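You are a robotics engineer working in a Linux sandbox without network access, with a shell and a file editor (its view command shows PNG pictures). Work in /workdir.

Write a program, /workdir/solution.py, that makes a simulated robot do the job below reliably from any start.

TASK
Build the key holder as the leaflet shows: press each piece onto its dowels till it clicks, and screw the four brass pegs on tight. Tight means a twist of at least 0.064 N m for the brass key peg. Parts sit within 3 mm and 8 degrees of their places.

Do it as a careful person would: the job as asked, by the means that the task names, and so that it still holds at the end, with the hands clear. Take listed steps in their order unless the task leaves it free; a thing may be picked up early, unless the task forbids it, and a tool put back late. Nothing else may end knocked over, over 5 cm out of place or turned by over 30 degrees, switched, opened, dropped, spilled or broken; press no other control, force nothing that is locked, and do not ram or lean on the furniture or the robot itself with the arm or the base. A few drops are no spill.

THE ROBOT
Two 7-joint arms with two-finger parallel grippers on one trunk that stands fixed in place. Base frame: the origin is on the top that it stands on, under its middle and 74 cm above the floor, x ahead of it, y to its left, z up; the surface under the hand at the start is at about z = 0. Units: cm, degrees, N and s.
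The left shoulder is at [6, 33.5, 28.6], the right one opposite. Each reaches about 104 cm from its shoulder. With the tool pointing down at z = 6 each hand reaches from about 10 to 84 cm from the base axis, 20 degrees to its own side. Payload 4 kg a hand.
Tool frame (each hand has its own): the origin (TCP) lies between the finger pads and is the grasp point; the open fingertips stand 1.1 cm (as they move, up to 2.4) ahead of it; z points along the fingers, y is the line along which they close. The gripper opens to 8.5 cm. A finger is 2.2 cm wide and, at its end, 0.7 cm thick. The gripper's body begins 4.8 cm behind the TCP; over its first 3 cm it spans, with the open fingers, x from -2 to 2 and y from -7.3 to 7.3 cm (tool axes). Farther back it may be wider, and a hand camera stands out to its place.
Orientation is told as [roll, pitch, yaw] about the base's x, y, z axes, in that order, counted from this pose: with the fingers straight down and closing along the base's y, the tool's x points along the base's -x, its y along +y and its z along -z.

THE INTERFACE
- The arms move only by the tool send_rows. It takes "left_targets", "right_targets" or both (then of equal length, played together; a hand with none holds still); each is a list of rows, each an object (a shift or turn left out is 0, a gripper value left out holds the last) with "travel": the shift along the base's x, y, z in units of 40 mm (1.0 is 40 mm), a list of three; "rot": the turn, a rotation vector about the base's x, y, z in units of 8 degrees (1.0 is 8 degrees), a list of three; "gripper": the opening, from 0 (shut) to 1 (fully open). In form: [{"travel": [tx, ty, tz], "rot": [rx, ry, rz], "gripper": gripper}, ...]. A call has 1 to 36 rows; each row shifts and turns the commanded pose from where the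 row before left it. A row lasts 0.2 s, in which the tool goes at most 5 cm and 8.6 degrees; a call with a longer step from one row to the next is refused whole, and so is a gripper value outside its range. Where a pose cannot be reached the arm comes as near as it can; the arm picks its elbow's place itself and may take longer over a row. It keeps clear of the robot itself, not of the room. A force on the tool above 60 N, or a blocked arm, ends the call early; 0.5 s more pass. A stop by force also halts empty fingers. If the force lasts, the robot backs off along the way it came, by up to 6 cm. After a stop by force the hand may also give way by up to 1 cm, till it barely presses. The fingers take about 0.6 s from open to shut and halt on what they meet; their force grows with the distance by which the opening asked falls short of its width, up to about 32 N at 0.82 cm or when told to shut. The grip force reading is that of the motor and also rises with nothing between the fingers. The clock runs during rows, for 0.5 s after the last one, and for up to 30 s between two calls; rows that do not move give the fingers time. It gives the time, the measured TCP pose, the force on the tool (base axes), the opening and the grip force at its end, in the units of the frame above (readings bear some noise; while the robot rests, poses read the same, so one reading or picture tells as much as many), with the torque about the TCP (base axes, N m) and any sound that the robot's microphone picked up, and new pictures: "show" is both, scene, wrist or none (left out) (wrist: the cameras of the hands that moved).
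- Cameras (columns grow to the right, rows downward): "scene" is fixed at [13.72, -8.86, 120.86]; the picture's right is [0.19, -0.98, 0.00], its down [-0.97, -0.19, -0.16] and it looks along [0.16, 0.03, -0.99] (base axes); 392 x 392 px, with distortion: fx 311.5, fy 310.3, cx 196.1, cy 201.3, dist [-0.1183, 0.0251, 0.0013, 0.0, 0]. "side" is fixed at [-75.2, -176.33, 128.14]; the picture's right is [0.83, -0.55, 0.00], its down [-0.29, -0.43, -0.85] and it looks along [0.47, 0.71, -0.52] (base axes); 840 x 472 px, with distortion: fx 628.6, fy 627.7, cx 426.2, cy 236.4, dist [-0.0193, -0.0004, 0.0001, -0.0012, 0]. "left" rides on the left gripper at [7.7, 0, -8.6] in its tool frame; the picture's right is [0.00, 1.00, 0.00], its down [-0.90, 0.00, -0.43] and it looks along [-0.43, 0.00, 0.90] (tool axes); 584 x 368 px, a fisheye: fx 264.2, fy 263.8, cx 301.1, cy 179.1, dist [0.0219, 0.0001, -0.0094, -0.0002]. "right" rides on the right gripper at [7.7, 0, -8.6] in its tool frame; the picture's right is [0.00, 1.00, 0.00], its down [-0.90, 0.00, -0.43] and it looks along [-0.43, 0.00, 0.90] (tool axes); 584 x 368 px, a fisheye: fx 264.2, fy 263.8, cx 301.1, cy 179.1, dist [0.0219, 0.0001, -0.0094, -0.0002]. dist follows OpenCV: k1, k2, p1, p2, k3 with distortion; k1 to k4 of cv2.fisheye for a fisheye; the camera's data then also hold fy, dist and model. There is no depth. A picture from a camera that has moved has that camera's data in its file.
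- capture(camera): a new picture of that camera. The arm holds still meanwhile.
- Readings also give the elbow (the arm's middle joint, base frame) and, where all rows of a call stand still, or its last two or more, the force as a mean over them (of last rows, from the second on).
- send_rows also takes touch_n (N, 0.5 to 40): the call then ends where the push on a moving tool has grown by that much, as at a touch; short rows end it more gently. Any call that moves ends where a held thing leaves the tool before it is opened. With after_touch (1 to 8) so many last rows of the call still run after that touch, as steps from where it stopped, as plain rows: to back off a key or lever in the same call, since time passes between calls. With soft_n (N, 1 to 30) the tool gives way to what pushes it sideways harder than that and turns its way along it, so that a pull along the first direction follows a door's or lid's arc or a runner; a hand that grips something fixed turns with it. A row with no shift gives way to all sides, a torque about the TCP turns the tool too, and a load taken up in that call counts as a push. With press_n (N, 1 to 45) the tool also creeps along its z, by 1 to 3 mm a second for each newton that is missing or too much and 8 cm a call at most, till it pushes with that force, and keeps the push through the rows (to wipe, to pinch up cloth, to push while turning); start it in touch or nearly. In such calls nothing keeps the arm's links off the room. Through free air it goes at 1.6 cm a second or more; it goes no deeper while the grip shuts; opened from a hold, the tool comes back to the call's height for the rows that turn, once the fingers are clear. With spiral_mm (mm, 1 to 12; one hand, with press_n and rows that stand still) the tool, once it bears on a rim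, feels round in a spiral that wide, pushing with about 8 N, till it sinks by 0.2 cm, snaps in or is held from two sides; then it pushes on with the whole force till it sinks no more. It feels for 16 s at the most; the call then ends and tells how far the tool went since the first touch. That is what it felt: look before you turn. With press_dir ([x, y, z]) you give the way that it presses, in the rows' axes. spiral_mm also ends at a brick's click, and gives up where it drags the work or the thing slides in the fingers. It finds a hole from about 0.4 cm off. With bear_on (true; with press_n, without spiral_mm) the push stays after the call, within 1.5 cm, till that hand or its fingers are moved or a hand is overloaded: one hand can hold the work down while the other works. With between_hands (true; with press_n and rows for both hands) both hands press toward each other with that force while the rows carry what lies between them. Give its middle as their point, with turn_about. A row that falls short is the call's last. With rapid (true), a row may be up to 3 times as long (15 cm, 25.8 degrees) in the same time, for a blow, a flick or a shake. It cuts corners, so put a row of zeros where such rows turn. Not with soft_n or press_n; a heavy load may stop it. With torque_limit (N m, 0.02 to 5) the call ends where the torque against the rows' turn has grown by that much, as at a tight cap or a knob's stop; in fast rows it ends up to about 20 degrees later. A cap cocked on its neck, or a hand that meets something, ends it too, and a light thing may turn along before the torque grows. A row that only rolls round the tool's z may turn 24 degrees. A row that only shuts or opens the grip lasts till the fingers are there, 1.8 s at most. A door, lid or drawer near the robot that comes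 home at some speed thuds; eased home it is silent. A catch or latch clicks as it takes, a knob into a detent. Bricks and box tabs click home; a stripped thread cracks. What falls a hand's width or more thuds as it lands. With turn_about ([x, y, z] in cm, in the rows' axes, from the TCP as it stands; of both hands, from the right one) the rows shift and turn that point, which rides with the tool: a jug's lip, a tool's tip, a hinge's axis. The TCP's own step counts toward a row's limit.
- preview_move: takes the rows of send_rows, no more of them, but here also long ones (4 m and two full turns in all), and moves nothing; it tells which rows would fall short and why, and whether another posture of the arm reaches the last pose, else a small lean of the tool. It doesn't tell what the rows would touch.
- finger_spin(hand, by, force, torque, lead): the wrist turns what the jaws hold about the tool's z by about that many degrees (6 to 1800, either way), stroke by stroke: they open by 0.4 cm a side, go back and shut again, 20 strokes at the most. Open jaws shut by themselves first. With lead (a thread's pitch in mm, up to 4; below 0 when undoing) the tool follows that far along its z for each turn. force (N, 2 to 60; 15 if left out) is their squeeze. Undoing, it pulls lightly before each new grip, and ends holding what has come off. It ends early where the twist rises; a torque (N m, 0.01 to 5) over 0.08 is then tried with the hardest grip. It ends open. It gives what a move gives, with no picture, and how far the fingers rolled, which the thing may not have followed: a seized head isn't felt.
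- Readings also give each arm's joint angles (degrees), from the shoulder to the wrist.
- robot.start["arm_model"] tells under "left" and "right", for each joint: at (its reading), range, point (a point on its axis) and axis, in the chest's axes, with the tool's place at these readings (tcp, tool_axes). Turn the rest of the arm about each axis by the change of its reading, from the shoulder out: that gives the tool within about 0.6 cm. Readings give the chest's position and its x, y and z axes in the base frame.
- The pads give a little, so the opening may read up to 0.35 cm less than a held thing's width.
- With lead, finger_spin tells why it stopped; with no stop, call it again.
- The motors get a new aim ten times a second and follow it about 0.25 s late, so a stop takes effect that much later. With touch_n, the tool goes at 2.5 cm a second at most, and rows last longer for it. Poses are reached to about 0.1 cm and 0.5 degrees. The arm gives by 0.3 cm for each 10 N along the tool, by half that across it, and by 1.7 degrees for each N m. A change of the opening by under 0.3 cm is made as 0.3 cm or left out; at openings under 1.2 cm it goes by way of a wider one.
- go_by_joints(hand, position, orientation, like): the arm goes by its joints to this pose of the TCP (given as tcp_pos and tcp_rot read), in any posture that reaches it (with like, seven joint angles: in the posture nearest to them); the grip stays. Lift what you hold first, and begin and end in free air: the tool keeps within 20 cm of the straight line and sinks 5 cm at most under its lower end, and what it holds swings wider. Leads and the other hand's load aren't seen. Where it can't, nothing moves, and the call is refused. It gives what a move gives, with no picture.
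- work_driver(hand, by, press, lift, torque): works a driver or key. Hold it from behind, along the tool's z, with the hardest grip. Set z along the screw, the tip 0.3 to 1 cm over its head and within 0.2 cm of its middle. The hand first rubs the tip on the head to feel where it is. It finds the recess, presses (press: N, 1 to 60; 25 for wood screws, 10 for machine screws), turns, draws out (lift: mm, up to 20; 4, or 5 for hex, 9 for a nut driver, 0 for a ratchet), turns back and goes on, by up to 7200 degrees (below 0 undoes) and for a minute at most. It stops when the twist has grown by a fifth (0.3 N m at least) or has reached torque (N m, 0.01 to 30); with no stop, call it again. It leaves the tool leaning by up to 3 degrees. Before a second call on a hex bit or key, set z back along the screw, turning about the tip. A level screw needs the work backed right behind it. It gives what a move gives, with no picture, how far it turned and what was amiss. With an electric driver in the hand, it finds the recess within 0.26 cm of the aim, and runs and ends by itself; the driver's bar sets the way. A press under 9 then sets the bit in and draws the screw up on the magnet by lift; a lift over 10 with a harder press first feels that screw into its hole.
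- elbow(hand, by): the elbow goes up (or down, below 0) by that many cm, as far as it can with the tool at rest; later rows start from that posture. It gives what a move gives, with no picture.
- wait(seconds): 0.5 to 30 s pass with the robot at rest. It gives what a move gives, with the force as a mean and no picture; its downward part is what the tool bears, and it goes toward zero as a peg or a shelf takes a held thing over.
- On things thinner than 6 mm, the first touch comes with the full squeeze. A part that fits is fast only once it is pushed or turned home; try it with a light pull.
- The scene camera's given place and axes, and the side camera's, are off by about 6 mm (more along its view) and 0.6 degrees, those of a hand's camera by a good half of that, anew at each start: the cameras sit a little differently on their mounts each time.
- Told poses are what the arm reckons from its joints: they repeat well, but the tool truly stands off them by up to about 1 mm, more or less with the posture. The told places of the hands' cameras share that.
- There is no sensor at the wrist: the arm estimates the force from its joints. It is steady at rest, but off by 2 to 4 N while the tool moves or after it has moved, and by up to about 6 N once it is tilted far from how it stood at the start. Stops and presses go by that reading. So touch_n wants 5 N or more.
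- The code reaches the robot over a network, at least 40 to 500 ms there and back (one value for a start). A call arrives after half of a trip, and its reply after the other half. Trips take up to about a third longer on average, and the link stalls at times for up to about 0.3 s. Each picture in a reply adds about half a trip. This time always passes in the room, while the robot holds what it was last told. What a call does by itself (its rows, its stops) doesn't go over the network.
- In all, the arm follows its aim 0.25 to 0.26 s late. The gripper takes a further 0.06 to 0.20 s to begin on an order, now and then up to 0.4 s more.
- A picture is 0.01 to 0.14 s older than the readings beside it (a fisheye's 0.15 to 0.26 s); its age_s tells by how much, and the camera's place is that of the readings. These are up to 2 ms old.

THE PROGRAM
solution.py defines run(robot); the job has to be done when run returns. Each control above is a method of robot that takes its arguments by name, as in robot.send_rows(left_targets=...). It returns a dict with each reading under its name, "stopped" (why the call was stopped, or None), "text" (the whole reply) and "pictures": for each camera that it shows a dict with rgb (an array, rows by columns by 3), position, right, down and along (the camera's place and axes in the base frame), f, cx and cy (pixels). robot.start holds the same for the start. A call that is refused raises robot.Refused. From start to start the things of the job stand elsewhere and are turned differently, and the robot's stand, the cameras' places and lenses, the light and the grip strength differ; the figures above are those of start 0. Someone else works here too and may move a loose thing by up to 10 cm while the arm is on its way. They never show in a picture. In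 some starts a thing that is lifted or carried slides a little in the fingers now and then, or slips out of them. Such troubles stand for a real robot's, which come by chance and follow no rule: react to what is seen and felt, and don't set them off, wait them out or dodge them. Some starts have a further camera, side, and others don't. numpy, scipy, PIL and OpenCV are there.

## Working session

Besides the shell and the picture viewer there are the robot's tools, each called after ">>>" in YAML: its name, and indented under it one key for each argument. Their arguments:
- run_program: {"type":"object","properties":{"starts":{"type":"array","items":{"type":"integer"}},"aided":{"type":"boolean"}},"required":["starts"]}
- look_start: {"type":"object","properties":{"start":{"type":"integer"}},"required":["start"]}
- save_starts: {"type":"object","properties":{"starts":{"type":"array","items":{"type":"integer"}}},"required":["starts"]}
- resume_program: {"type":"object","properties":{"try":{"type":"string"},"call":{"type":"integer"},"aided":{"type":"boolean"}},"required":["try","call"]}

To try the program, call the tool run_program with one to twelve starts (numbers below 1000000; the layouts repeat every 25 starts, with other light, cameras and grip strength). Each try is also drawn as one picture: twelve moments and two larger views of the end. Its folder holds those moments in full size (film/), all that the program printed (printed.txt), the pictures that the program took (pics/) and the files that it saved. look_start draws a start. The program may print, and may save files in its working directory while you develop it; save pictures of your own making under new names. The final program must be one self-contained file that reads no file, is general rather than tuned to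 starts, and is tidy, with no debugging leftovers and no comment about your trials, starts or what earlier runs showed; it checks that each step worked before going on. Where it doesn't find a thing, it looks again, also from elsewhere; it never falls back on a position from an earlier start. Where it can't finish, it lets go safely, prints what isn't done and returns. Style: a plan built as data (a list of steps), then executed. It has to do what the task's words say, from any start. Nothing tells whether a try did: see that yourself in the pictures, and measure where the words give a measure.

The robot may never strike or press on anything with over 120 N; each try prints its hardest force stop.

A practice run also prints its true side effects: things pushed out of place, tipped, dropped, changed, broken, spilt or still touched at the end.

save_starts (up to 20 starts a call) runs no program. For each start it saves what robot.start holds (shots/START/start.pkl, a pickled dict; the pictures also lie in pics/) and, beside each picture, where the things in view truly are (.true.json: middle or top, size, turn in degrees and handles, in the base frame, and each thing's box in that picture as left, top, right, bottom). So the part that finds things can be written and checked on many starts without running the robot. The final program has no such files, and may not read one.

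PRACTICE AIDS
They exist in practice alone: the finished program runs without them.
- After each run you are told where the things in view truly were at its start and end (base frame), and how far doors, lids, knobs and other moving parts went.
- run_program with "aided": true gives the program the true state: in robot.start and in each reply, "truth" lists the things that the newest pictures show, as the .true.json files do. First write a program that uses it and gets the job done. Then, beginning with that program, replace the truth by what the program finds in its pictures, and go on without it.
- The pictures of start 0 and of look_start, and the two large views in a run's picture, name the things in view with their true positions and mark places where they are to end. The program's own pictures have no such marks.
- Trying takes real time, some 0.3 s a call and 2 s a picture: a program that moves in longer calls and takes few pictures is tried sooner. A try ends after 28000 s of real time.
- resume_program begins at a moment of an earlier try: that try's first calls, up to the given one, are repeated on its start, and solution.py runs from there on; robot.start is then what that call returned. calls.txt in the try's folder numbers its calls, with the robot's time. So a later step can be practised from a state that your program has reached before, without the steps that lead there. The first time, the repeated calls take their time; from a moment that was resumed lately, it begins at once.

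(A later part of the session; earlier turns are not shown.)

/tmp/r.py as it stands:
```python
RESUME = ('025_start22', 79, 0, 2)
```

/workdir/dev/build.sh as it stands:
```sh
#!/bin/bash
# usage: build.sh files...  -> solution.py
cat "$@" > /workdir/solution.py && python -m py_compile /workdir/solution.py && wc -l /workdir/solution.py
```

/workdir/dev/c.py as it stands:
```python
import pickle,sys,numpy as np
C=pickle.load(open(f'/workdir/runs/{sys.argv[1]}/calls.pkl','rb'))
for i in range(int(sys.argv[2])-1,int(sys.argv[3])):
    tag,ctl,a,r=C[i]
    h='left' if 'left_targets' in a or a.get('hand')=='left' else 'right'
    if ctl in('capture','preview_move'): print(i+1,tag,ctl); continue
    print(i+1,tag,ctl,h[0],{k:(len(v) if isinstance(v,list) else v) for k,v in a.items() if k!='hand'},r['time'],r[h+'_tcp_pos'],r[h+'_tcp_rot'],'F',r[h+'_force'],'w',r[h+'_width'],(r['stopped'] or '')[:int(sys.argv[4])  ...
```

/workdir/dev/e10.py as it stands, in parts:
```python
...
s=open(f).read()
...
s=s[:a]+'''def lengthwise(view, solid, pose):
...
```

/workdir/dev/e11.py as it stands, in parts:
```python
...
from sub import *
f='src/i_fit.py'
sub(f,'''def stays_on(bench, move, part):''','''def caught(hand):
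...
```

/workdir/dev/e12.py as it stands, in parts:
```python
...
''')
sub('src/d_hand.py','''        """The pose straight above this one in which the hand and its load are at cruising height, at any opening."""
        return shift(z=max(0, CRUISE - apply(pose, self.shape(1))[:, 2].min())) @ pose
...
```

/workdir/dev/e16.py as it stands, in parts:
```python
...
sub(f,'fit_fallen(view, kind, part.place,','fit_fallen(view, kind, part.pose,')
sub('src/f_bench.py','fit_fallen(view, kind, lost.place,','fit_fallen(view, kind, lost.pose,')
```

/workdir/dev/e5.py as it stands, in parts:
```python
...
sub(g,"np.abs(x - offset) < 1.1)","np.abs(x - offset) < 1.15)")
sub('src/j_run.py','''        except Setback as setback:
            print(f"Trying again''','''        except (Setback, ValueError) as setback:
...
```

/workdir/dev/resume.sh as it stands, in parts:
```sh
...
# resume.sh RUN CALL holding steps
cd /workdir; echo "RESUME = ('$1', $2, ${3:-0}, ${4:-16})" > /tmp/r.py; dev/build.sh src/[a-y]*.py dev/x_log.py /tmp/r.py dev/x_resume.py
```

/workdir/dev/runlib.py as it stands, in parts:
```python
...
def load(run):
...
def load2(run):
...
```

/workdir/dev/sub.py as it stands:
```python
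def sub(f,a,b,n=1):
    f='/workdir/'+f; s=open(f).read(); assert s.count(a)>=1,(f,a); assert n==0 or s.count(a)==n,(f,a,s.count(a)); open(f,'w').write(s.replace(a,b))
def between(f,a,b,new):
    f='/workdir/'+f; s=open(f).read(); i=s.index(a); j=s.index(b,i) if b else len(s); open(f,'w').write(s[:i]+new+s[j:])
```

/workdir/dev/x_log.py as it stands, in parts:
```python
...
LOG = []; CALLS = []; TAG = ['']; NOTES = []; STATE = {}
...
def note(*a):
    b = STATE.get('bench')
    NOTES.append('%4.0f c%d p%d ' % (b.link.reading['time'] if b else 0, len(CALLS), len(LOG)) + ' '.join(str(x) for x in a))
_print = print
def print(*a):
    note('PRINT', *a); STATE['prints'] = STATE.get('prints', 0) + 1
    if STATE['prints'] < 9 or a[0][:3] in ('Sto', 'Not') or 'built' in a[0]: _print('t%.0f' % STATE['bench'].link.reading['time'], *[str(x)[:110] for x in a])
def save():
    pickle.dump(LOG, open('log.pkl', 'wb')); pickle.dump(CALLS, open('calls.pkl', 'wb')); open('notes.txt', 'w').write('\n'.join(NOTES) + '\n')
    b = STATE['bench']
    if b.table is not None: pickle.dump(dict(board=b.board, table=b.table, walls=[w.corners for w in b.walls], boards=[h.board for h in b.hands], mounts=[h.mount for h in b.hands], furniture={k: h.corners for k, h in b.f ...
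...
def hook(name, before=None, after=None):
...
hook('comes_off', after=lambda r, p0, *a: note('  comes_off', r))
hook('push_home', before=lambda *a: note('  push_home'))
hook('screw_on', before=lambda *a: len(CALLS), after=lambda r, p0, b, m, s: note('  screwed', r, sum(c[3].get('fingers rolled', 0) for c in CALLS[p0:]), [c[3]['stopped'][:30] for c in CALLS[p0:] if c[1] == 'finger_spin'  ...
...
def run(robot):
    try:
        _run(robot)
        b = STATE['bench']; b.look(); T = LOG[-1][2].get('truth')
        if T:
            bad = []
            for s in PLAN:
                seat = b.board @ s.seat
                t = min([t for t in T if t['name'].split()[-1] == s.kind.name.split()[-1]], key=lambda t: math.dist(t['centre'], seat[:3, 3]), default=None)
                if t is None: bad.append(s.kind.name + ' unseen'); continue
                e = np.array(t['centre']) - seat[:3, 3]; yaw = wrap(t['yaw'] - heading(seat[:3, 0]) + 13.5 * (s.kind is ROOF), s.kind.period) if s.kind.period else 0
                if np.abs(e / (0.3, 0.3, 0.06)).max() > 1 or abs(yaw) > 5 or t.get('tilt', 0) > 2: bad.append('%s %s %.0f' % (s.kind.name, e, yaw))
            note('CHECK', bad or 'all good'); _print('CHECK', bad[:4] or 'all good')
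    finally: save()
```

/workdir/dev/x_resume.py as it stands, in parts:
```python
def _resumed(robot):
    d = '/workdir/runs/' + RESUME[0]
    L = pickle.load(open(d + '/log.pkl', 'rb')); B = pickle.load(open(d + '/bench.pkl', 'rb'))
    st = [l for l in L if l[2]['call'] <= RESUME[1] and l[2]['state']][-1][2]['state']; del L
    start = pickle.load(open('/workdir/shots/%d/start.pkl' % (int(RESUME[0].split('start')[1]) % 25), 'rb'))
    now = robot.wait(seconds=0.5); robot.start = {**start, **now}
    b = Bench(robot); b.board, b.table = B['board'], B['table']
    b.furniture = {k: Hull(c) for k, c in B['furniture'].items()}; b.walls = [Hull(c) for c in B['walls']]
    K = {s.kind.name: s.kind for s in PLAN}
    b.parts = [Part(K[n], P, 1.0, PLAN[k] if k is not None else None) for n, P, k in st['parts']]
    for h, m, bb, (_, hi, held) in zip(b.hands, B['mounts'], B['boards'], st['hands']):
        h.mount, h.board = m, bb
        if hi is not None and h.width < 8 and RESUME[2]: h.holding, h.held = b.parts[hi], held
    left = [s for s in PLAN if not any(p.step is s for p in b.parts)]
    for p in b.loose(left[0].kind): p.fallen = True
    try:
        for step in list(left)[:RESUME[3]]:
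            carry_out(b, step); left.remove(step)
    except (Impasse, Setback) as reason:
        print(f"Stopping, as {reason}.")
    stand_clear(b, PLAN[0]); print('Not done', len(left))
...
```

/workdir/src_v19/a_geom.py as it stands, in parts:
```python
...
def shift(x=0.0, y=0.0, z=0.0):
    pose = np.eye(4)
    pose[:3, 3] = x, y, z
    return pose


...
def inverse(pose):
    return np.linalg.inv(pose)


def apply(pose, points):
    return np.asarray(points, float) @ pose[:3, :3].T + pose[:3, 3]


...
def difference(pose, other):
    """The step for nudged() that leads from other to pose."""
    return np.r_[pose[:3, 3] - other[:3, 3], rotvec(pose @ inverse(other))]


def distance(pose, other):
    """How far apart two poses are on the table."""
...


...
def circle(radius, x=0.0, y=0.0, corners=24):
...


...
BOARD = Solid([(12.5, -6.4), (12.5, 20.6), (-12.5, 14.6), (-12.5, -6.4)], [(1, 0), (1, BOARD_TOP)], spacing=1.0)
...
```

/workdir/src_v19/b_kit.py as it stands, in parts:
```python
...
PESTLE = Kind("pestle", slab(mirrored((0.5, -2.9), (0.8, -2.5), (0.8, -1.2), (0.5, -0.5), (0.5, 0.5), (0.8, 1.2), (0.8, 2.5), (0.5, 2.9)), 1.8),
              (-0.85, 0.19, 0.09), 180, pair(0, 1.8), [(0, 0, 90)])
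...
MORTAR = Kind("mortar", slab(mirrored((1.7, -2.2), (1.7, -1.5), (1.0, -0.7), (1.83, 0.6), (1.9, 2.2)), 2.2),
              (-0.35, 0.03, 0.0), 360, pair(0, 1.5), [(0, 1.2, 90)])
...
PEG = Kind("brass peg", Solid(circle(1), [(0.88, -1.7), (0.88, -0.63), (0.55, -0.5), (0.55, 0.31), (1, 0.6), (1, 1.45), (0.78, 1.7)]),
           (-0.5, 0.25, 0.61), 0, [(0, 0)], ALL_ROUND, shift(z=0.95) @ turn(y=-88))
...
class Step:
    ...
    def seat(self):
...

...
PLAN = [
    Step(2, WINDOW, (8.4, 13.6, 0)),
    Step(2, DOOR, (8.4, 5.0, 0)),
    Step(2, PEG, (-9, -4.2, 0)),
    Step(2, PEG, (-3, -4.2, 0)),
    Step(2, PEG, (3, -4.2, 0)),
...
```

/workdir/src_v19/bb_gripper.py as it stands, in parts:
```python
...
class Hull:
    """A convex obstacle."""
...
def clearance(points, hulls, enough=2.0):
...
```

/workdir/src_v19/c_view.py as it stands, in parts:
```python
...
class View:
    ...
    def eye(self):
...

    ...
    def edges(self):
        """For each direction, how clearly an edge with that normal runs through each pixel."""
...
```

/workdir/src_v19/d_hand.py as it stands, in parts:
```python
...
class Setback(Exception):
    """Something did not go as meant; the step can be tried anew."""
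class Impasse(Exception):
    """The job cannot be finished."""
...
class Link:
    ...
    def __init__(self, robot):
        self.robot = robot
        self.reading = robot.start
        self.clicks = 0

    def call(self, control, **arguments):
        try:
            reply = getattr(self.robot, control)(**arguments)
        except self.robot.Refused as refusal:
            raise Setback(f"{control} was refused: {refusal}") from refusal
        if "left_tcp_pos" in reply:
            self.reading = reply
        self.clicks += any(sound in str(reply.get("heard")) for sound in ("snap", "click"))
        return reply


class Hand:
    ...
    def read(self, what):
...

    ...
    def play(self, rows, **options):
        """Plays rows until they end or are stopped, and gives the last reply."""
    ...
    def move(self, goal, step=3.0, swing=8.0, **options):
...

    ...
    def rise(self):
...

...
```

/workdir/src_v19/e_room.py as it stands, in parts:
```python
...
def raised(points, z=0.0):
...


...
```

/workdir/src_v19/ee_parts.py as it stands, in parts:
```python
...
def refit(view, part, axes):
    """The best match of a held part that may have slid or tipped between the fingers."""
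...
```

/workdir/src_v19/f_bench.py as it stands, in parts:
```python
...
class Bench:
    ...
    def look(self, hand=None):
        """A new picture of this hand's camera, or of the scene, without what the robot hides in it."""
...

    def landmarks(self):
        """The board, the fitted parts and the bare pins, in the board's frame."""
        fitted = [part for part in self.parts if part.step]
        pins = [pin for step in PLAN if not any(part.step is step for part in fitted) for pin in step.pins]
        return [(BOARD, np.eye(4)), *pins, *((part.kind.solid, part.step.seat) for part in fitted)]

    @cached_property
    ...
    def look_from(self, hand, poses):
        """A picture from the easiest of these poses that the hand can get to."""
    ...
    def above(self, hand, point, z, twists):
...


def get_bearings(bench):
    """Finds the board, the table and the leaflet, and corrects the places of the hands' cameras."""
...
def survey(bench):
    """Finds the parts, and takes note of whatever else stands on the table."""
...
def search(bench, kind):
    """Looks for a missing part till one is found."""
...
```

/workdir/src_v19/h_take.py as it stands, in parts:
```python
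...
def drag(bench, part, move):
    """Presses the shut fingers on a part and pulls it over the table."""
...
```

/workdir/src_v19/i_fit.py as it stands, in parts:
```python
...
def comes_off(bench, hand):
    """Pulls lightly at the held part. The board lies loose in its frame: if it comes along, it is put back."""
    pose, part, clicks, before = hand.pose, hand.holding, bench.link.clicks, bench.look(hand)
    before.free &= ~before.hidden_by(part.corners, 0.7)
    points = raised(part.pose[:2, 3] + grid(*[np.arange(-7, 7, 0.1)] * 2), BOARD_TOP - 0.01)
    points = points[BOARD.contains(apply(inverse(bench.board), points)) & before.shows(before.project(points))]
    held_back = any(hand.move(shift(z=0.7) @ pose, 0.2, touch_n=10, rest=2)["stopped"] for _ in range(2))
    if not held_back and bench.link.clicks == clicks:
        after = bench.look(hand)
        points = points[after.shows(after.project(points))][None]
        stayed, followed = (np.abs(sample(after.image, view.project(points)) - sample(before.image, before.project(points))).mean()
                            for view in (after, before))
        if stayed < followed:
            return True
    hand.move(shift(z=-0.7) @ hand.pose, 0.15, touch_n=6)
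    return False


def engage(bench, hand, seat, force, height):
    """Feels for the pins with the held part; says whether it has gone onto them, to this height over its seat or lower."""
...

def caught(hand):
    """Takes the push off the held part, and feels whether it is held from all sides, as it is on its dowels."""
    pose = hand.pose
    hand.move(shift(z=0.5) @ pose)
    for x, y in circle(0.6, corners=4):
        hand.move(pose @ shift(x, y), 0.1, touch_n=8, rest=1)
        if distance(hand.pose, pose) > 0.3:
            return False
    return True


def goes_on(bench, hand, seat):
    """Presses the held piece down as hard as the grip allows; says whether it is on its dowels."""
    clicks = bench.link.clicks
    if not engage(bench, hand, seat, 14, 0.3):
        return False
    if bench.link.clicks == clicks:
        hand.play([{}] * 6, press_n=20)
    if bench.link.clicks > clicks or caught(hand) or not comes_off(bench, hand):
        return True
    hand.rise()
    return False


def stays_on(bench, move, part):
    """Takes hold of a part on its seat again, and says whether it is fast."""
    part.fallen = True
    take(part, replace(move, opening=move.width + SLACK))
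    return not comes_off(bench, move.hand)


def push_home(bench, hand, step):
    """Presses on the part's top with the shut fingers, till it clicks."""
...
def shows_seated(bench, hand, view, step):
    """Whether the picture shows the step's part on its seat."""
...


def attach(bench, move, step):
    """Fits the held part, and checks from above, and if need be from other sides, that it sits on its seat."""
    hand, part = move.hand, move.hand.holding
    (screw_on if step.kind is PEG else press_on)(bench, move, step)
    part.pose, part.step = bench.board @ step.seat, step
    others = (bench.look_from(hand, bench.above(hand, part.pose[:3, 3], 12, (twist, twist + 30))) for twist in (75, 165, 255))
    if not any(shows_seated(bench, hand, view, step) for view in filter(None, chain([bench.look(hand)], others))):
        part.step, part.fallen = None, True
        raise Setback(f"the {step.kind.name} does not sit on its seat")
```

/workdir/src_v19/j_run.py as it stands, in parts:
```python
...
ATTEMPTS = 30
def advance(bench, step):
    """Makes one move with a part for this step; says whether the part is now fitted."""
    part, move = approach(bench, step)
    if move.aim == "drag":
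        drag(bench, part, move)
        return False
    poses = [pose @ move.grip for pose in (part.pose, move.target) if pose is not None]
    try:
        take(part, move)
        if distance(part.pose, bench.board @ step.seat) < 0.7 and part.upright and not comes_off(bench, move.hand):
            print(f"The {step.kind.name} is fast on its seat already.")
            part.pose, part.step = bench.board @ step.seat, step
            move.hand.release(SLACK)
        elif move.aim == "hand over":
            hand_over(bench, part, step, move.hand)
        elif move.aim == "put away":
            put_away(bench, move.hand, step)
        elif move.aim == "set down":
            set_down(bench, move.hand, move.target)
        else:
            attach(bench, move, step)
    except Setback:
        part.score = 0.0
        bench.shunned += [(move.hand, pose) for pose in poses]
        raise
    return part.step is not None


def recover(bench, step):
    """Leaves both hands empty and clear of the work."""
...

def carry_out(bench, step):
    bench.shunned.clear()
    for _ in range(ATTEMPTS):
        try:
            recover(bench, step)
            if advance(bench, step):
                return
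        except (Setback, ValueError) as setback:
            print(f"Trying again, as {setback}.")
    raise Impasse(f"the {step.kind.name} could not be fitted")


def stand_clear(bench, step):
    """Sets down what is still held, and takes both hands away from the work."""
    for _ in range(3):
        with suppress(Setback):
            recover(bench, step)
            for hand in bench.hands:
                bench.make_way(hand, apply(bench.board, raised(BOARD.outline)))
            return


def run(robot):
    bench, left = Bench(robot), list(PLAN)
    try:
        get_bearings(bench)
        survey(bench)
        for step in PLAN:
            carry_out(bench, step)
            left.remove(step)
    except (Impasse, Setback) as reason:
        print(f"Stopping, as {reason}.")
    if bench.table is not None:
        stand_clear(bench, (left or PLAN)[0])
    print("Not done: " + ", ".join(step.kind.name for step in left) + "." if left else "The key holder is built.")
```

```bash
cd /workdir; cat dev/n.sh; sed -n 128,142p runs/027_start29/notes.txt | cut -c1-170; cd dev; python c.py 027_start29 494 505 | cut -c1-260; cd ..; grep -h HEARD runs/0[12]*/notes.txt | awk '{$1=$2=$3="";print}' | sort | uniq -c; grep -l "HEARD.*pop" runs/*/notes.txt
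```

```text
#!/bin/bash
# n.sh RUN from to : compact notes
grep -v "fits \[\|HEARD snap\|  grip w\|  set down\|engage True" /workdir/runs/$1/notes.txt | awk -v a=$2 -v b=$3 '$1>=a && $1<=b' | sed 's/array(//g; s/  */ /g' | cut -c1-${4:-150}
1226 c477 p57   sight mortar ('0.55', array([ 0.09, -0.11, -0.  ]), '')
1226 c477 p57 take mortar fit left at [58.   33.36  1.1 ] r52 t290 l0 w3.80 -> [28.47  5.79  2.3 ] t49 c1.2
1236 c480 p57   grip w3.81 F28
1250 c486 p58   line_up held [-0.01  0.14  0.   -0.   -0.   -0.17] miss [-0.26 -0.03  2.11 -0.06  0.22  0.37]
1250 c486 p58     fits ['0.89/0.75', '0.89/0.76', '0.89/0.76', '0.89/0.77', '0.89/0.78', '0.87/0.76', '0.87/0.75', '0.75/0.59']
1264 c496 p58   lower h0.03 F [0.1, -0.3, 3.3]
1265 c497 p58   press {'press_n': 14} went [-0.03 -0.02  0.15] -0.00 F [0.2, 2.5, 15.0] 
1265 c497 p58   engage True
1267 c498 p58   press {'press_n': 20} went [ 0.03 -0.01  0.21] -0.10 F [-2.2, 0.7, 17.0] 
1274 c502 p58 HEARD pop
1276 c503 p58 HEARD snap
1276 c503 p58   caught True
1279 c506 p59   seated True 0.87/1.00 [ 0.02 -0.01  0.    0.   -0.   -0.49]
1290 c510 p60   sight stove ('0.85', array([-0.02,  0.05, -0.  ]), '')
1290 c510 p60 take stove set down left at [21.34 48.94  1.1 ] r22 t231 l12 w6.00 -> [29.54 59.99  1.1 ] t169 c1.1
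494 lower send_rows l {'left_targets': 2} 1259.2 [29.67, 5.8, 5.26] [-0.4, 0.8, 0.2] F [-0.2, 2.5, 1.5] w 3.81  
495 lower send_rows l {'left_targets': 2} 1260.2 [29.66, 5.79, 5.14] [0.0, 0.5, -0.3] F [-0.7, 1.7, 0.4] w 3.81  
496 lower send_rows l {'left_targets': 12, 'touch_n': 6} 1263.6 [29.65, 5.78, 4.24] [-0.2, 0.5, 0.0] F [0.1, -0.3, 3.3] w 3.81 stopped in row 12 (left hand): the force on the tool changed by as muc 
497 engage send_rows l {'left_targets': 4, 'press_n': 14} 1265.0 [29.68, 5.76, 4.09] [-0.2, 0.1, 0.0] F [0.2, 2.5, 15.0] w 3.81  
498  send_rows l {'left_targets': 6, 'press_n': 20} 1266.9 [29.65, 5.75, 3.88] [-0.2, 0.0, -0.1] F [-2.2, 0.7, 17.0] w 3.81  
499 caught send_rows l {'left_targets': 1} 1267.7 [29.66, 5.76, 3.89] [-0.6, 0.5, 0.0] F [2.7, 0.7, 6.4] w 3.81  
500 caught send_rows l {'left_targets': 8, 'touch_n': 8} 1269.8 [29.6, 5.72, 3.88] [-0.1, 0.0, 0.1] F [1.3, 1.7, 4.4] w 3.81 stopped in row 7 (left hand): the force on the tool changed by as much 
501 caught send_rows l {'left_targets': 8, 'touch_n': 8} 1272.1 [29.62, 5.85, 3.92] [-0.6, 0.2, -0.2] F [1.2, 0.8, 3.1] w 3.81 stopped in row 8 (left hand): the force on the tool changed by as much 
502 caught send_rows l {'left_targets': 8, 'touch_n': 8} 1274.1 [29.75, 5.86, 3.97] [-0.5, 0.4, -0.4] F [0.1, 1.9, 0.2] w 3.81 stopped in row 7 (left hand): the force on the tool changed by as much pop
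503 caught send_rows l {'left_targets': 9, 'touch_n': 8} 1276.5 [29.73, 5.62, 3.93] [0.4, -0.3, 0.0] F [0.6, 1.1, 1.1] w 3.81 stopped in row 9 (left hand): the force on the tool changed by as much snap
504  send_rows l {'left_targets': 2} 1277.7 [29.73, 5.62, 3.92] [0.4, -0.3, 0.0] F [1.1, 0.3, -0.4] w 4.41  
505  send_rows l {'left_targets': 4} 1279.2 [29.75, 5.64, 8.72] [0.4, -0.3, 0.0] F [-0.7, 1.4, 0.0] w 4.41  
      2    HEARD pop
    412    HEARD snap
runs/018_start6/notes.txt
runs/027_start29/notes.txt
```

```bash
cd /workdir; grep -B12 -A8 "HEARD pop" runs/018_start6/notes.txt | grep -v "fits \[" | cut -c1-170; echo; grep -c "caught\|comes_off" runs/02[5-7]*/notes.txt; grep -h "caught\|comes_off\|push_home" runs/02[5-7]*/notes.txt; python - <<'E'
import pickle,glob,collections
for f in glob.glob('/workdir/runs/027_start29/calls.pkl'):
    C=pickle.load(open(f,'rb'))
    print(collections.Counter(repr(c[3].get('heard')) for c in C))
    print(C[501][3]['text'][-900:])
E
```

```text
1453 c640 p76   sight shelf ('0.84', array([ 0.11,  0.07, -0.  ]), '')
1453 c640 p76 take shelf fit right at [ 38.59 -17.     1.3 ] r34 t176 l0 w1.40 -> [34.74 13.13  2.5 ] t147 c-0.5
1462 c645 p76   grip w1.40 F24
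1470 c652 p77   line_up held [-0.03  0.05  0.    0.    0.   -0.17] miss [-0.01 -0.11  1.14 -0.26  0.38  0.35]
1481 c662 p77   lower h0.53 F [0.7, -1.9, 0.6]
1483 c663 p77   press {'press_n': 14} went [-0.01 -0.01  0.02] -0.00 F [-0.8, -7.4, 14.9] 
1485 c665 p78 HEARD snap
1485 c666 p79   comes_off True
1486 c667 p79   engage False
1490 c670 p80 PRINT Trying again, as the shelf does not sit in the fingers as it was taken.
1496 c673 p80 HEARD pop
1500 c676 p80   set down
1510 c681 p81   holes False
1510 c681 p81   sight shelf ('0.43', array([-0.9 , -0.39,  2.17]), 'FALLEN tilt 18')
1510 c681 p81 take shelf set down left at [ 37.59 -17.46   3.47] r60 t242 l11 w1.40 -> [ 38.49 -17.07   1.3 ] t183 c-0.1
1523 c688 p81   grip w1.40 F23
1530 c693 p81   set down
1533 c696 p82   holes False
1533 c696 p82   sight shelf ('0.45', array([ 1.11, -2.13,  3.15]), 'FALLEN tilt 59')

runs/025_start20/notes.txt:1
runs/025_start21/notes.txt:0
runs/025_start22/notes.txt:0
runs/025_start23/notes.txt:1
runs/025_start24/notes.txt:0
runs/026_start22/notes.txt:0
runs/027_start25/notes.txt:2
runs/027_start26/notes.txt:0
runs/027_start27/notes.txt:2
runs/027_start28/notes.txt:2
runs/027_start29/notes.txt:1
runs/027_start30/notes.txt:1
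1350 c553 p63   caught True
1353 c555 p63   push_home
1240 c497 p57   caught True
1244 c499 p57   push_home
 184 c82 p23   comes_off True
1206 c492 p58   caught True
1208 c494 p58   push_home
 195 c88 p23   comes_off True
1527 c599 p74   caught True
1530 c601 p74   push_home
 208 c98 p26   comes_off True
1387 c590 p72   caught True
1389 c592 p72   push_home
1276 c503 p58   caught True
1436 c515 p60   caught True
1440 c517 p60   push_home
Counter({'None': 775, "'snap'": 12, "'pop'": 1})
time: 1274.1
left_tcp_pos: [29.75, 5.86, 3.97]
left_tcp_rot: [-0.5, 0.4, -0.4]
left_force: [0.1, 1.9, 0.2]
left_moment: [-0.29, 0.14, 0.17]
left_width: 3.81
left_gripper_force: 27.1
left_joint angles: [21.0, 40.6, -38.4, 121.5, 45.9, 33.2, 87.6]
left_elbow: [31.51, 23.89, 60.81]
right_tcp_pos: [49.42, -21.37, 14.97]
right_tcp_rot: [0.1, 0.0, -164.9]
right_force: [-0.8, 1.2, -1.0]
right_moment: [-0.12, 0.04, 0.18]
right_width: 4.48
right_gripper_force: 0.0
right_joint angles: [12.7, 29.0, -3.1, 99.4, 2.0, 51.7, -1.6]
right_elbow: [26.0, -29.0, 65.4]
left joints allow a turn about the tool's z of: [110.0, -360.0]
chest position: [0.01, 0.0, 28.58]
chest axes: [[1.0, 0.0, 0.0], [0.0, 1.0, 0.0], [0.0, 0.0, 1.0]]
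heard: pop
stopped in row 7 (left hand): the force on the tool changed by as much as was asked; the commanded pose now lies on the row's line, as far along as the tool got
```

```bash
cd /workdir; for r in 025_start20 025_start23 027_start25 027_start27 027_start28 027_start30; do echo $r; grep -B14 -A5 "caught True" runs/$r/notes.txt | grep -v "fits \[\|grip w\|sight\|engage True\|line_up\|set down\|seated" | awk '/take .* fit/{buf=""} {buf=buf $0 "\n"} /push_home/{p=1} p&&/HEARD/{printf "%s", buf; exit}' | sed 's/  */ /g' | cut -c1-130; done
```

```text
025_start20
1310 c528 p62 take mortar fit left at [38.51 49.85 1.1 ] r38 t175 l0 w3.80 -> [28.54 5.8 2.3 ] t229 c-1.9
1338 c546 p63 lower h-0.02 F [-0.7, -0.5, 1.3]
1339 c547 p63 press {'press_n': 14} went [-0.02 0. 0.3 ] 0.00 F [-2.9, 2.6, 10.5] 
1341 c548 p63 press {'press_n': 20} went [0.01 0.01 0.28] 0.00 F [-5.0, 2.9, 19.7] 
1350 c553 p63 caught True
1353 c555 p63 push_home
1362 c560 p63 HEARD snap
025_start23
1196 c468 p56 take mortar fit left at [44.66 35.89 1.1 ] r39 t262 l0 w3.80 -> [28.46 0.76 2.3 ] t234 c-1.6
1228 c490 p57 lower h-0.00 F [-1.5, 1.4, 3.1]
1230 c491 p57 press {'press_n': 14} went [-0.01 -0.03 0.09] -0.00 F [-3.3, 3.1, 15.1] 
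1231 c492 p57 press {'press_n': 20} went [-0. 0.02 0.28] 0.00 F [-3.8, 2.7, 18.0] 
1240 c497 p57 caught True
1244 c499 p57 push_home
1252 c504 p57 HEARD snap
027_start25
1167 c468 p57 take mortar fit left at [40.81 43.07 1.1 ] r36 t103 l0 w3.80 -> [28.5 -4.2 2.3] t237 c-1.7
1191 c485 p58 lower h0.63 F [0.2, 0.6, 1.0]
1194 c486 p58 press {'press_n': 14, 'spiral_mm': 2.5} went [-0.04 -0.16 0.68] 0.20 F [0.1, 0.6, 2.5] : SANK
1196 c487 p58 press {'press_n': 20} went [-0.02 0.03 0.4 ] -0.00 F [-2.5, 5.2, 16.9] 
1206 c492 p58 caught True
1208 c494 p58 push_home
1216 c499 p58 HEARD snap
027_start27
1477 c574 p73 take mortar fit left at [62.35 37.38 1.1 ] r58 t198 l0 w3.80 -> [28.5 0.82 2.3 ] t234 c-1.9
1507 c592 p74 lower h0.53 F [-1.7, -0.9, 0.5]
1515 c593 p74 press {'press_n': 14, 'spiral_mm': 2.5} went [0.04 0.09 0.69] 0.30 F [-1.1, -0.2, 2.9] : SANK
1517 c594 p74 press {'press_n': 20} went [-0. 0.01 0.56] 0.10 F [-3.1, 2.9, 16.7] 
1527 c599 p74 caught True
1530 c601 p74 push_home
1539 c606 p74 HEARD snap
027_start28
1339 c561 p70 take mortar fit left at [52.11 45.01 1.1 ] r47 t157 l0 w3.80 -> [28.43 5.79 2.3 ] t49 c-0.1
1372 c583 p72 lower h0.67 F [0.4, 0.9, 0.7]
1376 c584 p72 press {'press_n': 14, 'spiral_mm': 2.5} went [0.02 0.06 0.74] 0.20 F [1.0, -1.4, -0.7] : SANK
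1378 c585 p72 press {'press_n': 20} went [0.03 0.01 0.55] 0.10 F [-2.8, 2.7, 17.4] 
1387 c590 p72 caught True
1389 c592 p72 push_home
1397 c597 p72 HEARD snap
027_start30
1380 c489 p59 take mortar fit left at [50.42 56.98 1.1 ] r51 t122 l0 w3.80 -> [28.47 20.73 2.3 ] t207 c-1.3
1412 c508 p60 lower h0.59 F [-0.3, 0.5, -2.7]
1425 c509 p60 press {'press_n': 14, 'spiral_mm': 2.5} went [-0.11 -0.01 0.81] 0.10 F [1.7, 1.0, -0.3] : SANK
1427 c510 p60 press {'press_n': 20} went [ 0.02 -0.01 0.09] 0.00 F [-1.4, 1.1, 18.4] 
1436 c515 p60 caught True
1440 c517 p60 push_home
1446 c521 p60 HEARD snap
```

```bash
cd /workdir; python - <<'E'
import re,glob,collections
D=collections.defaultdict(list)
for f in sorted(glob.glob('runs/02[3-7]*/notes.txt')):
    cur=None
    for l in open(f):
        m=re.search(r'take (.*?) fit ',l)
        if m: cur=[m.group(1)]; continue
        if cur is None or cur[0]=='brass peg': continue
        if 'lower h' in l: cur.append('h'+re.search(r'lower h(\S+)',l).group(1))
        if 'HEARD snap' in l: cur.append('SNAP')
        if ' press {' in l: cur.append('p'+re.search(r"press_n': (\d+)",l).group(1)+('s' if 'spiral' in l else '')+':'+l.split('went [')[1].split(']')[0].split()[2])
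        if 'seated' in l: D[cur[0]].append(' '.join(cur[1:])); cur=None
for k in ('mortar','pestle','pot'):
    print(k)
    for x in D[k]: print('   ',x)
E
```

```text
mortar
    h-0.02 p14:0.3 p20:0.28 SNAP p32:0.13
    h0.05 SNAP p14:0.12
    h-0.00 p14:0.09 p20:0.28 SNAP p32:0.18
    h0.64 SNAP p14s:0.68
    h0.62 SNAP p14s:0.68
    h0.63 p14s:0.68 p20:0.4 SNAP p32:0.14
    h0.02 SNAP p14:0.1
    h0.53 p14s:0.69 p20:0.56 SNAP p32:0.15
    h0.67 p14s:0.74 p20:0.55 SNAP p32:0.15
    h0.03 p14:0.15 p20:0.21 SNAP
    h0.59 p14s:0.81 p20:0.09 SNAP p32:0.04
pestle
    h1.00 SNAP p14s:0.63
    h0.59 SNAP p14s:0.65
    h0.59 SNAP p14s:0.78
    h0.55 SNAP p14s:0.75
    h0.53 SNAP p14s:0.74
    h0.08 SNAP p14:0.12
    h0.62 SNAP p14s:0.76
    h0.60 SNAP p14s:0.71
    h0.65 SNAP p14s:0.68
    h0.05 SNAP p14:0.14
    h0.07 SNAP p14:0.11
pot
    h0.56 SNAP p14s:0.69
    h0.02 SNAP p14:0.09
    h-0.02 SNAP p14:0.11
    h0.59 SNAP p14s:0.73
    h0.61 SNAP p14s:0.69
    h0.09 SNAP p14:0.12
    h0.55 SNAP p14s:0.69
    h-0.01 SNAP p14:0.11
    h0.73 SNAP p14s:0.68
    h0.52 SNAP p14s:0.61
    h0.65 SNAP p14s:0.71
```

```bash
cd /workdir; grep -n "127[0-9]\.\|128[0-9]\." runs/027_start29/calls.txt | cut -c1-100 | head -20; cat > /tmp/x_try.py <<'E'


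def _try(robot):
    d = '/workdir/runs/027_start29'
    L = pickle.load(open(d + '/log.pkl', 'rb')); B = pickle.load(open(d + '/bench.pkl', 'rb')); del L
    start = pickle.load(open('/workdir/shots/4/start.pkl', 'rb'))
    now = robot.wait(seconds=0.5); robot.start = {**start, **now}
    b = Bench(robot); b.board, b.table = B['board'], B['table']
    for h, m, bb in zip(b.hands, B['mounts'], B['boards']): h.mount, h.board = m, bb
    h = b.hands[0]
    def truth():
        b.look(h); _print([(t['name'], t['centre'], t['yaw']) for t in LOG[-1][2]['truth'] if 'mortar' in t['name'] or 'pestle' in t['name']])
    truth()
    for k in (PESTLE, MORTAR):
        n = b.link.clicks
        push_home(b, h, [s for s in PLAN if s.kind is k][0]); _print(k.name, b.link.clicks - n); truth()
    save()
run = _try
E
dev/build.sh src/[a-y]*.py dev/x_log.py /tmp/x_try.py
```

```text
501:501 1272.1 s send_rows
502:502 1274.1 s send_rows
503:503 1276.5 s send_rows
504:504 1277.7 s send_rows
505:505 1279.2 s send_rows
506:506 1279.3 s capture
507:507 1280.4 s preview_move
508:508 1288.6 s send_rows
509:509 1289.9 s send_rows
2404 /workdir/solution.py
```

>>> resume_program:
  try: "027_start29"
  call: 506
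  aided: true

```text
start 29: the program ran to its end; ended at 1318 s after 26 calls; force stops 0; side effects: none; picture: runs/028_start29/film.png
truly, at the start (base frame, cm): miniature ledge middle [37.0, 25.0, 1.6], turned -17.0 degrees; miniature roof middle [35.5, -14.0, 2.0], turned -14.0 degrees; miniature shelf middle [21.5, 35.7, 0.7], turned -12.0 degrees; miniature stove middle [21.3, 48.9, 1.1], turned 8.0 degrees; miniature pot middle [43.7, 36.9, 1.0], turned -140.0 degrees; miniature mortar middle [57.9, 33.4, 1.1], turned -161.0 degrees; miniature pestle middle [57.1, 40.8, 0.9], turned -92.0 degrees; miniature door middle [36.4, 45.6, 0.8], turned 149.0 degrees; miniature window middle [23.5, -34.4, 0.8], turned -47.0 degrees; miniature water jar middle [19.9, -26.0, 1.0], turned -30.0 degrees; miniature cheese middle [46.5, -39.7, 0.9], turned 118.0 degrees; miniature sieve middle [40.9, -37.6, 0.8], turned 2.0 degrees; brass key peg middle [21.6, -47.4, 1.0], turned -39.0 degrees; brass key peg middle [33.8, -44.0, 1.0], turned -127.0 degrees; brass key peg middle [27.5, -24.6, 1.0], turned -90.0 degrees; brass key peg middle [51.0, -44.1, 1.0], turned 1.0 degrees
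truly, at the end (base frame, cm): miniature ledge middle [37.0, 25.0, 1.6], turned -17.0 degrees; miniature roof middle [35.5, -14.0, 2.0], turned -14.0 degrees; miniature shelf middle [21.5, 35.7, 0.7], turned -12.0 degrees; miniature stove middle [21.3, 48.9, 1.1], turned 8.0 degrees; miniature pot middle [31.6, 13.7, 2.2], turned -90.0 degrees; miniature mortar middle [28.6, 5.7, 2.3], turned -90.0 degrees; miniature pestle middle [33.8, 5.7, 2.1], turned -91.0 degrees; miniature door middle [30.6, -2.5, 2.0], turned 90.0 degrees; miniature window middle [39.2, -2.5, 2.0], turned 90.0 degrees; miniature water jar middle [19.9, -26.0, 1.0], turned -30.0 degrees; miniature cheese middle [46.5, -39.7, 0.9], turned 118.0 degrees; miniature sieve middle [39.4, 4.5, 2.0], turned 90.0 degrees; brass key peg middle [21.4, 2.9, 2.9], turned -8.0 degrees; brass key peg middle [21.4, 8.9, 2.9], turned -114.0 degrees; brass key peg middle [21.4, 14.9, 2.9], turned -100.0 degrees; brass key peg middle [21.4, -3.1, 2.9], turned -153.0 degrees
[('miniature mortar', [28.6, 5.7, 2.4], -91.0), ('miniature pestle', [33.8, 5.7, 2.1], -91.0)]
pestle 0
[('miniature mortar', [28.6, 5.7, 2.4], -90.0), ('miniature pestle', [33.8, 5.7, 2.1], -91.0)]
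mortar 1
[('miniature mortar', [28.6, 5.7, 2.3], -90.0), ('miniature pestle', [33.8, 5.7, 2.1], -91.0)]
```

```bash
cd /workdir; cat > /tmp/e.py <<'E'
import sys; sys.path.insert(0,'dev')
from sub import *
sub('src/d_hand.py','''        self.clicks = 0
''','''        self.clicks = 0             # the clicks heard, less the pops of pieces that came loose again
        self.popped = False
''')
sub('src/d_hand.py','''        self.clicks += any(sound in str(reply.get("heard")) for sound in ("snap", "click"))
''','''        heard = str(reply.get("heard"))
        self.clicks += ("snap" in heard or "click" in heard) - ("pop" in heard)
        self.popped |= "pop" in heard
''')
sub('src/i_fit.py','''    if not held_back and bench.link.clicks == clicks:''','''    if not held_back and bench.link.clicks <= clicks:''')
between('src/i_fit.py','def caught(hand):','def stays_on(','''def caught(bench, hand, seat):
    """Takes the push off the held part, and feels whether its dowels hold it, on all sides that have no close neighbour."""
    pose, points = hand.pose, apply(seat, hand.holding.kind.solid.edges[:, :3])
    neighbours = [Hull(part.corners) for part in bench.parts if part.step]
    hand.move(shift(z=0.5) @ pose)
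    for way in raised(circle(0.6, corners=4)) @ seat[:3, :3].T:
        if clearance(points + way / 2, neighbours) > 0:
            hand.move(shift(*way) @ pose, 0.07, touch_n=7, rest=1)
            if distance(hand.pose, pose) > 0.3:
                return False
    return True


def goes_on(bench, hand, seat):
    """Presses the held piece down as hard as the grip allows; says whether it is on its dowels."""
    clicks = bench.link.clicks
    if not engage(bench, hand, seat, 14, 0.3):
        return False
    if bench.link.clicks <= clicks:
        hand.play([{}] * 6, press_n=20)
    if bench.link.clicks > clicks or caught(bench, hand, seat) or not comes_off(bench, hand):
        return True
    hand.rise()
    return False


''')
sub('src/i_fit.py','''    if bench.link.clicks == clicks:
        push_home(bench, hand, step)
    if bench.link.clicks == clicks:
''','''    if bench.link.clicks <= clicks:
        push_home(bench, hand, step)
    if bench.link.clicks <= clicks:
''')
s=open('src/i_fit.py').read()
s=s[:s.index('def attach(')]+'''def confirm(bench, hand, part):
    """Checks from where the hand is, and if need be from other sides, that a fitted part sits on its seat."""
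    others = (bench.look_from(hand, bench.above(hand, part.pose[:3, 3], 12, (twist, twist + 30))) for twist in (75, 165, 255))
    if not any(shows_seated(bench, hand, view, part.step) for view in filter(None, chain([bench.look(hand)], others))):
        part.step, part.fallen = None, True
        raise Setback(f"the {part.kind.name} does not sit on its seat")


def mend(bench, hand):
    """Presses the pieces down again after a pop, the nearest first, till there is a click for each of them."""
    pieces = [part for part in bench.parts if part.step and part.kind is not PEG]
    for part in sorted(pieces, key=lambda part: distance(part.pose, hand.pose)):
        if bench.link.clicks < len(pieces):
            confirm(bench, hand, part)
            push_home(bench, hand, part.step)
    bench.link.popped = False


def attach(bench, move, step):
    """Fits the held part and checks the work."""
    hand, part = move.hand, move.hand.holding
    (screw_on if step.kind is PEG else press_on)(bench, move, step)
    part.pose, part.step = bench.board @ step.seat, step
    confirm(bench, hand, part)
    if bench.link.popped:
        mend(bench, hand)
'''
open('src/i_fit.py','w').write(s)
sub('src/f_bench.py','''    def landmarks(self):
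        """The board, the fitted parts and the bare pins, in the board's frame."""
        fitted = [part for part in self.parts if part.step]
        pins = [pin for step in PLAN if not any(part.step is step for part in fitted) for pin in step.pins]
        return [(BOARD, np.eye(4)), *pins, *((part.kind.solid, part.step.seat) for part in fitted)]
''','''    def pending(self):
        return [step for step in PLAN if not any(part.step is step for part in self.parts)]

    def landmarks(self):
        """The board, the fitted parts and the bare pins, in the board's frame."""
        pins = [pin for step in self.pending() for pin in step.pins]
        return [(BOARD, np.eye(4)), *pins, *((part.kind.solid, part.step.seat) for part in self.parts if part.step)]
''')
s=open('src/j_run.py').read()
s=s.replace('''    """Makes one move with a part for this step; says whether the part is now fitted."""''','''    """Makes one move with a part for this step."""''')
s=s.replace('''        drag(bench, part, move)
        return False
''','''        return drag(bench, part, move)
''').replace('''        raise
    return part.step is not None
''','''        raise
''')
s=s[:s.index('def carry_out(')]+'''def carry_out(bench, plan):
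    """Works through the steps in their order; one that has come undone is taken up again."""
    attempts = dict.fromkeys(plan, 0)
    while step := next((step for step in plan if step in bench.pending()), None):
        if attempts[step] == ATTEMPTS:
            raise Impasse(f"the {step.kind.name} could not be fitted")
        if attempts[step] == 0:
            bench.shunned.clear()
        attempts[step] += 1
        try:
            recover(bench, step)
            advance(bench, step)
        except (Setback, ValueError) as setback:
            print(f"Trying again, as {setback}.")


'''+s[s.index('def stand_clear('):s.index('def run(')]+'''def run(robot):
    bench = Bench(robot)
    try:
        get_bearings(bench)
        survey(bench)
        carry_out(bench, PLAN)
    except (Impasse, Setback) as reason:
        print(f"Stopping, as {reason}.")
    left = bench.pending()
    if bench.table is not None:
        stand_clear(bench, (left or PLAN)[0])
    print("Not done: " + ", ".join(step.kind.name for step in left) + "." if left else "The key holder is built.")
'''
open('src/j_run.py','w').write(s)
sub('dev/x_resume.py','''        for step in list(left)[:RESUME[3]]:
            carry_out(b, step); left.remove(step)
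''','''        b.link.clicks = sum(1 for p in b.parts if p.step and p.kind is not PEG)
        carry_out(b, PLAN[:PLAN.index(left[0]) + RESUME[3]]); left = b.pending()
''')
sub('dev/x_log.py','''hook('push_home', before=lambda *a: note('  push_home'))''','''hook('push_home', before=lambda b, h, s: note('  push_home', s.kind.name))
hook('mend', before=lambda b, h: note('  mend', b.link.clicks))''')
sub('dev/x_log.py','''        b = STATE['bench']; b.look(); T''','''        b = STATE['bench']; _print('clicks', b.link.clicks); b.look(); T''')
E
python /tmp/e.py; cat src/j_run.py | sed -n 8,40p
cat > /tmp/x_try.py <<'E'


_goes_on = goes_on
def goes_on(bench, hand, seat):
    r = _goes_on(bench, hand, seat)
    if hand.holding.kind is MORTAR and r:
        pose = hand.pose
        for _ in range(3):
            if not bench.link.popped: hand.move(shift(*seat[:3, 1] * 0.8) @ pose, 0.1, touch_n=12, rest=1)
        note('forced', bench.link.popped, bench.link.clicks)
    return r
E
echo "RESUME = ('027_start29', 477, 0, 2)" > /tmp/r.py; dev/build.sh src/[a-y]*.py dev/x_log.py /tmp/r.py dev/x_resume.py /tmp/x_try.py
```

```text
def advance(bench, step):
    """Makes one move with a part for this step."""
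    part, move = approach(bench, step)
    if move.aim == "drag":
        return drag(bench, part, move)
    poses = [pose @ move.grip for pose in (part.pose, move.target) if pose is not None]
    try:
        take(part, move)
        if distance(part.pose, bench.board @ step.seat) < 0.7 and part.upright and not comes_off(bench, move.hand):
            print(f"The {step.kind.name} is fast on its seat already.")
            part.pose, part.step = bench.board @ step.seat, step
            move.hand.release(SLACK)
        elif move.aim == "hand over":
            hand_over(bench, part, step, move.hand)
        elif move.aim == "put away":
            put_away(bench, move.hand, step)
        elif move.aim == "set down":
            set_down(bench, move.hand, move.target)
        else:
            attach(bench, move, step)
    except Setback:
        part.score = 0.0
        bench.shunned += [(move.hand, pose) for pose in poses]
        raise


def recover(bench, step):
    """Leaves both hands empty and clear of the work."""
    for hand in bench.hands:
        if hand.holding and hand.width < 0.5:
            hand.holding.fallen = True
2448 /workdir/solution.py
```

>>> resume_program:
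  try: "027_start29"
  call: 477
  aided: true

```text
start 29: the program ran to its end; ended at 1498 s after 140 calls; force stops 0; side effects: none; picture: runs/029_start29/film.png
truly, at the start (base frame, cm): miniature ledge middle [37.0, 25.0, 1.6], turned -17.0 degrees; miniature roof middle [35.5, -14.0, 2.0], turned -14.0 degrees; miniature shelf middle [21.5, 35.7, 0.7], turned -12.0 degrees; miniature stove middle [21.3, 48.9, 1.1], turned 8.0 degrees; miniature pot middle [43.7, 36.9, 1.0], turned -140.0 degrees; miniature mortar middle [57.9, 33.4, 1.1], turned -161.0 degrees; miniature pestle middle [57.1, 40.8, 0.9], turned -92.0 degrees; miniature door middle [36.4, 45.6, 0.8], turned 149.0 degrees; miniature window middle [23.5, -34.4, 0.8], turned -47.0 degrees; miniature water jar middle [19.9, -26.0, 1.0], turned -30.0 degrees; miniature cheese middle [46.5, -39.7, 0.9], turned 118.0 degrees; miniature sieve middle [40.9, -37.6, 0.8], turned 2.0 degrees; brass key peg middle [21.6, -47.4, 1.0], turned -39.0 degrees; brass key peg middle [33.8, -44.0, 1.0], turned -127.0 degrees; brass key peg middle [27.5, -24.6, 1.0], turned -90.0 degrees; brass key peg middle [51.0, -44.1, 1.0], turned 1.0 degrees
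truly, at the end (base frame, cm): miniature ledge middle [37.0, 25.0, 1.6], turned -17.0 degrees; miniature roof middle [35.5, -14.0, 2.0], turned -14.0 degrees; miniature shelf middle [21.5, 35.7, 0.7], turned -12.0 degrees; miniature stove middle [28.2, 13.8, 2.3], turned -90.0 degrees; miniature pot middle [31.5, 13.8, 2.2], turned -90.0 degrees; miniature mortar middle [28.5, 5.8, 2.3], turned -90.0 degrees; miniature pestle middle [33.7, 5.8, 2.1], turned -91.0 degrees; miniature door middle [30.5, -2.4, 2.0], turned 90.0 degrees; miniature window middle [39.1, -2.4, 2.0], turned 90.0 degrees; miniature water jar middle [19.9, -26.0, 1.0], turned -30.0 degrees; miniature cheese middle [46.5, -39.7, 0.9], turned 118.0 degrees; miniature sieve middle [39.3, 4.6, 2.0], turned 90.0 degrees; brass key peg middle [21.3, 3.0, 2.9], turned -8.0 degrees; brass key peg middle [21.3, 9.0, 2.9], turned -114.0 degrees; brass key peg middle [21.3, 15.0, 2.9], turned -100.0 degrees; brass key peg middle [21.3, -3.0, 2.9], turned -153.0 degrees
t1328 Trying again, as the stove does not sit in the fingers as it was taken.
t1359 Trying again, as the stove does not sit in the fingers as it was taken.
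t1392 Trying again, as the stove slipped out of the fingers.
t1497 Not done 5
clicks 7
CHECK ['roof [ -6.77 -19.97  -1.2 ] 76', 'ledge [11.53 19.01 -1.2 ] 73', 'shelf [-13.18  22.52  -1.8 ] 78', 'water jar [-17.48 -36.78  -1.2 ] 60']
```

```bash
cd /workdir; grep -v "fits \[\|grip w" runs/029_start29/notes.txt | head -40 | sed 's/  */ /g' | cut -c1-150
```

```text
1229 c3 p1 holes False
1229 c3 p1 sight mortar ('0.56', array([ 0.1, -0.1, -0. ]), '')
1229 c3 p1 take mortar fit left at [58.01 33.37 1.1 ] r52 t290 l0 w3.80 -> [28.47 5.79 2.3 ] t49 c1.2
1255 c13 p2 line_up held [-0.09 0.13 -0. 0. -0. -0.97] miss [-0.24 -0.05 2.19 0.22 0.32 0.55]
1268 c23 p2 lower h-0.04 F [-0.2, 2.2, 6.3]
1270 c24 p2 HEARD snap
1270 c24 p2 press {'press_n': 14} went [ 0.02 -0.02 0.06] -0.00 F [-2.2, 2.6, 14.6] 
1270 c24 p2 engage True
1277 c27 p2 forced False 6
1279 c30 p3 seated True 0.82/1.00 [ 0.01 -0.02 -0. 0. -0. 0.73]
1290 c34 p4 sight stove ('0.85', array([-0. , 0.03, -0. ]), '')
1290 c34 p4 take stove set down left at [21.36 48.92 1.1 ] r22 t231 l12 w6.00 -> [29.54 59.99 1.1 ] t169 c1.1
1311 c44 p4 set down
1313 c47 p5 sight stove ('0.82', array([-0.01, -0.04, 0. ]), '')
1313 c47 p5 take stove fit left at [29.52 59.95 1.1 ] r36 t169 l0 w6.00 -> [28.18 13.79 2.3 ] t221 c-2.0
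1328 c55 p6 PRINT Trying again, as the stove does not sit in the fingers as it was taken.
1341 c62 p6 set down
1343 c65 p7 holes False
1343 c65 p7 sight stove ('0.76', array([ 0.09, 0.01, -0. ]), '')
1343 c65 p7 take stove fit left at [44.59 32.98 1.1 ] r39 t180 l0 w6.00 -> [28.18 13.79 2.3 ] t221 c4.0
1359 c73 p8 PRINT Trying again, as the stove does not sit in the fingers as it was taken.
1372 c80 p8 set down
1376 c83 p9 holes False
1376 c83 p9 sight stove ('0.82', array([ 0.13, 0.11, -0. ]), '')
1376 c83 p9 take stove set down left at [44.63 33.08 1.1 ] r39 t211 l0 w6.00 -> [44.5 32.97 1.1 ] t241 c1.2
1392 c89 p9 PRINT Trying again, as the stove slipped out of the fingers.
1392 c89 p9 search stove
1395 c92 p10 found 0.90 [50.68 35.75 1.68] 93
1410 c95 p11 holes True
1410 c95 p11 sight stove ('0.84', array([-0.02, 0.13, 0.15]), 'FALLEN tilt 88')
1420 c98 p12 holes False
1420 c98 p12 sight stove ('0.83', array([ 0.06, -0.33, -0.01]), 'FALLEN tilt 88')
1420 c98 p12 take stove set down left at [50.71 35.54 1.82] r45 t247 l26 w6.00 -> [56.51 41.96 1.1 ] t242 c6.2
1444 c108 p12 set down
1451 c111 p13 holes False
1451 c111 p13 sight stove ('0.79', array([-0.05, 0.03, -0. ]), '')
1451 c111 p13 take stove fit left at [56.47 41.99 1.1 ] r51 t61 l0 w6.00 -> [28.18 13.79 2.3 ] t41 c1.9
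1468 c119 p14 line_up held [-0.07 0.19 0. -0. 0. -0.27] miss [-0.26 -0.08 2.38 0.87 0.23 0.2 ]
1482 c129 p14 lower h0.09 F [-1.6, 1.4, 2.5]
1483 c130 p14 HEARD snap
```

```bash
cd /workdir; grep "fits \[" runs/029_start29/notes.txt | cut -c1-170; cat > dev/t86.py <<'E'
from runlib import *
b,L,view=load2('029_start29')
ims=[]
for i in (5,7):
    v=view(i); h=v.hand; p=h.holding
    T=[t for t in v.truth if 'stove' in t['name']]
    print(T[0]['centre'],T[0]['yaw'],T[0].get('tilt'),(h.pose@h.held)[:3,3], h.width)
    p.pose=h.pose@h.held
    f=refit(v,p,h.pose[:3,:3]); print(f.support, difference(inverse(h.pose)@f.pose,h.held))
    ims.append(cv2.resize(L[i][1]['rgb'][100:330,150:450],None,fx=2,fy=2))
from PIL import Image
Image.fromarray(np.hstack(ims)).save('/tmp/m.png')
E
dev/build.sh src/[a-y]*.py dev/x_log.py; cd dev; OMP_NUM_THREADS=1 python t86.py
```

```text
1255 c13 p2     fits ['0.85/0.76', '0.86/0.76', '0.85/0.76', '0.53/0.75', '0.86/0.75', '0.81/0.76', '0.80/0.76', '0.75/0.60']
1328 c55 p6     fits ['0.78/0.81', '0.79/0.81', '0.79/0.80', '0.43/0.81', '0.58/0.77', '0.36/0.77', '0.39/0.78']
1359 c73 p8     fits ['0.73/0.80', '0.73/0.80', '0.73/0.80', '0.46/0.85', '0.56/0.76', '0.50/0.77', '0.50/0.77']
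1468 c119 p14     fits ['0.74/0.82', '0.74/0.82', '0.74/0.82', '0.53/0.84', '0.60/0.82', '0.69/0.82', '0.69/0.82', '0.74/0.57']
2412 /workdir/solution.py
[27.8, 13.8, 4.1] -90.0 1 [27.833 13.727  4.71 ] 5.98
0.7874884428534945 [-0.177  0.013  0.641  0.28  -0.474 -0.258]
[27.8, 13.9, 4.4] -90.0 1 [27.833 13.882  4.72 ] 5.98
0.734473959426972 [-0.197  0.013  0.486  0.507  2.619  0.186]
```

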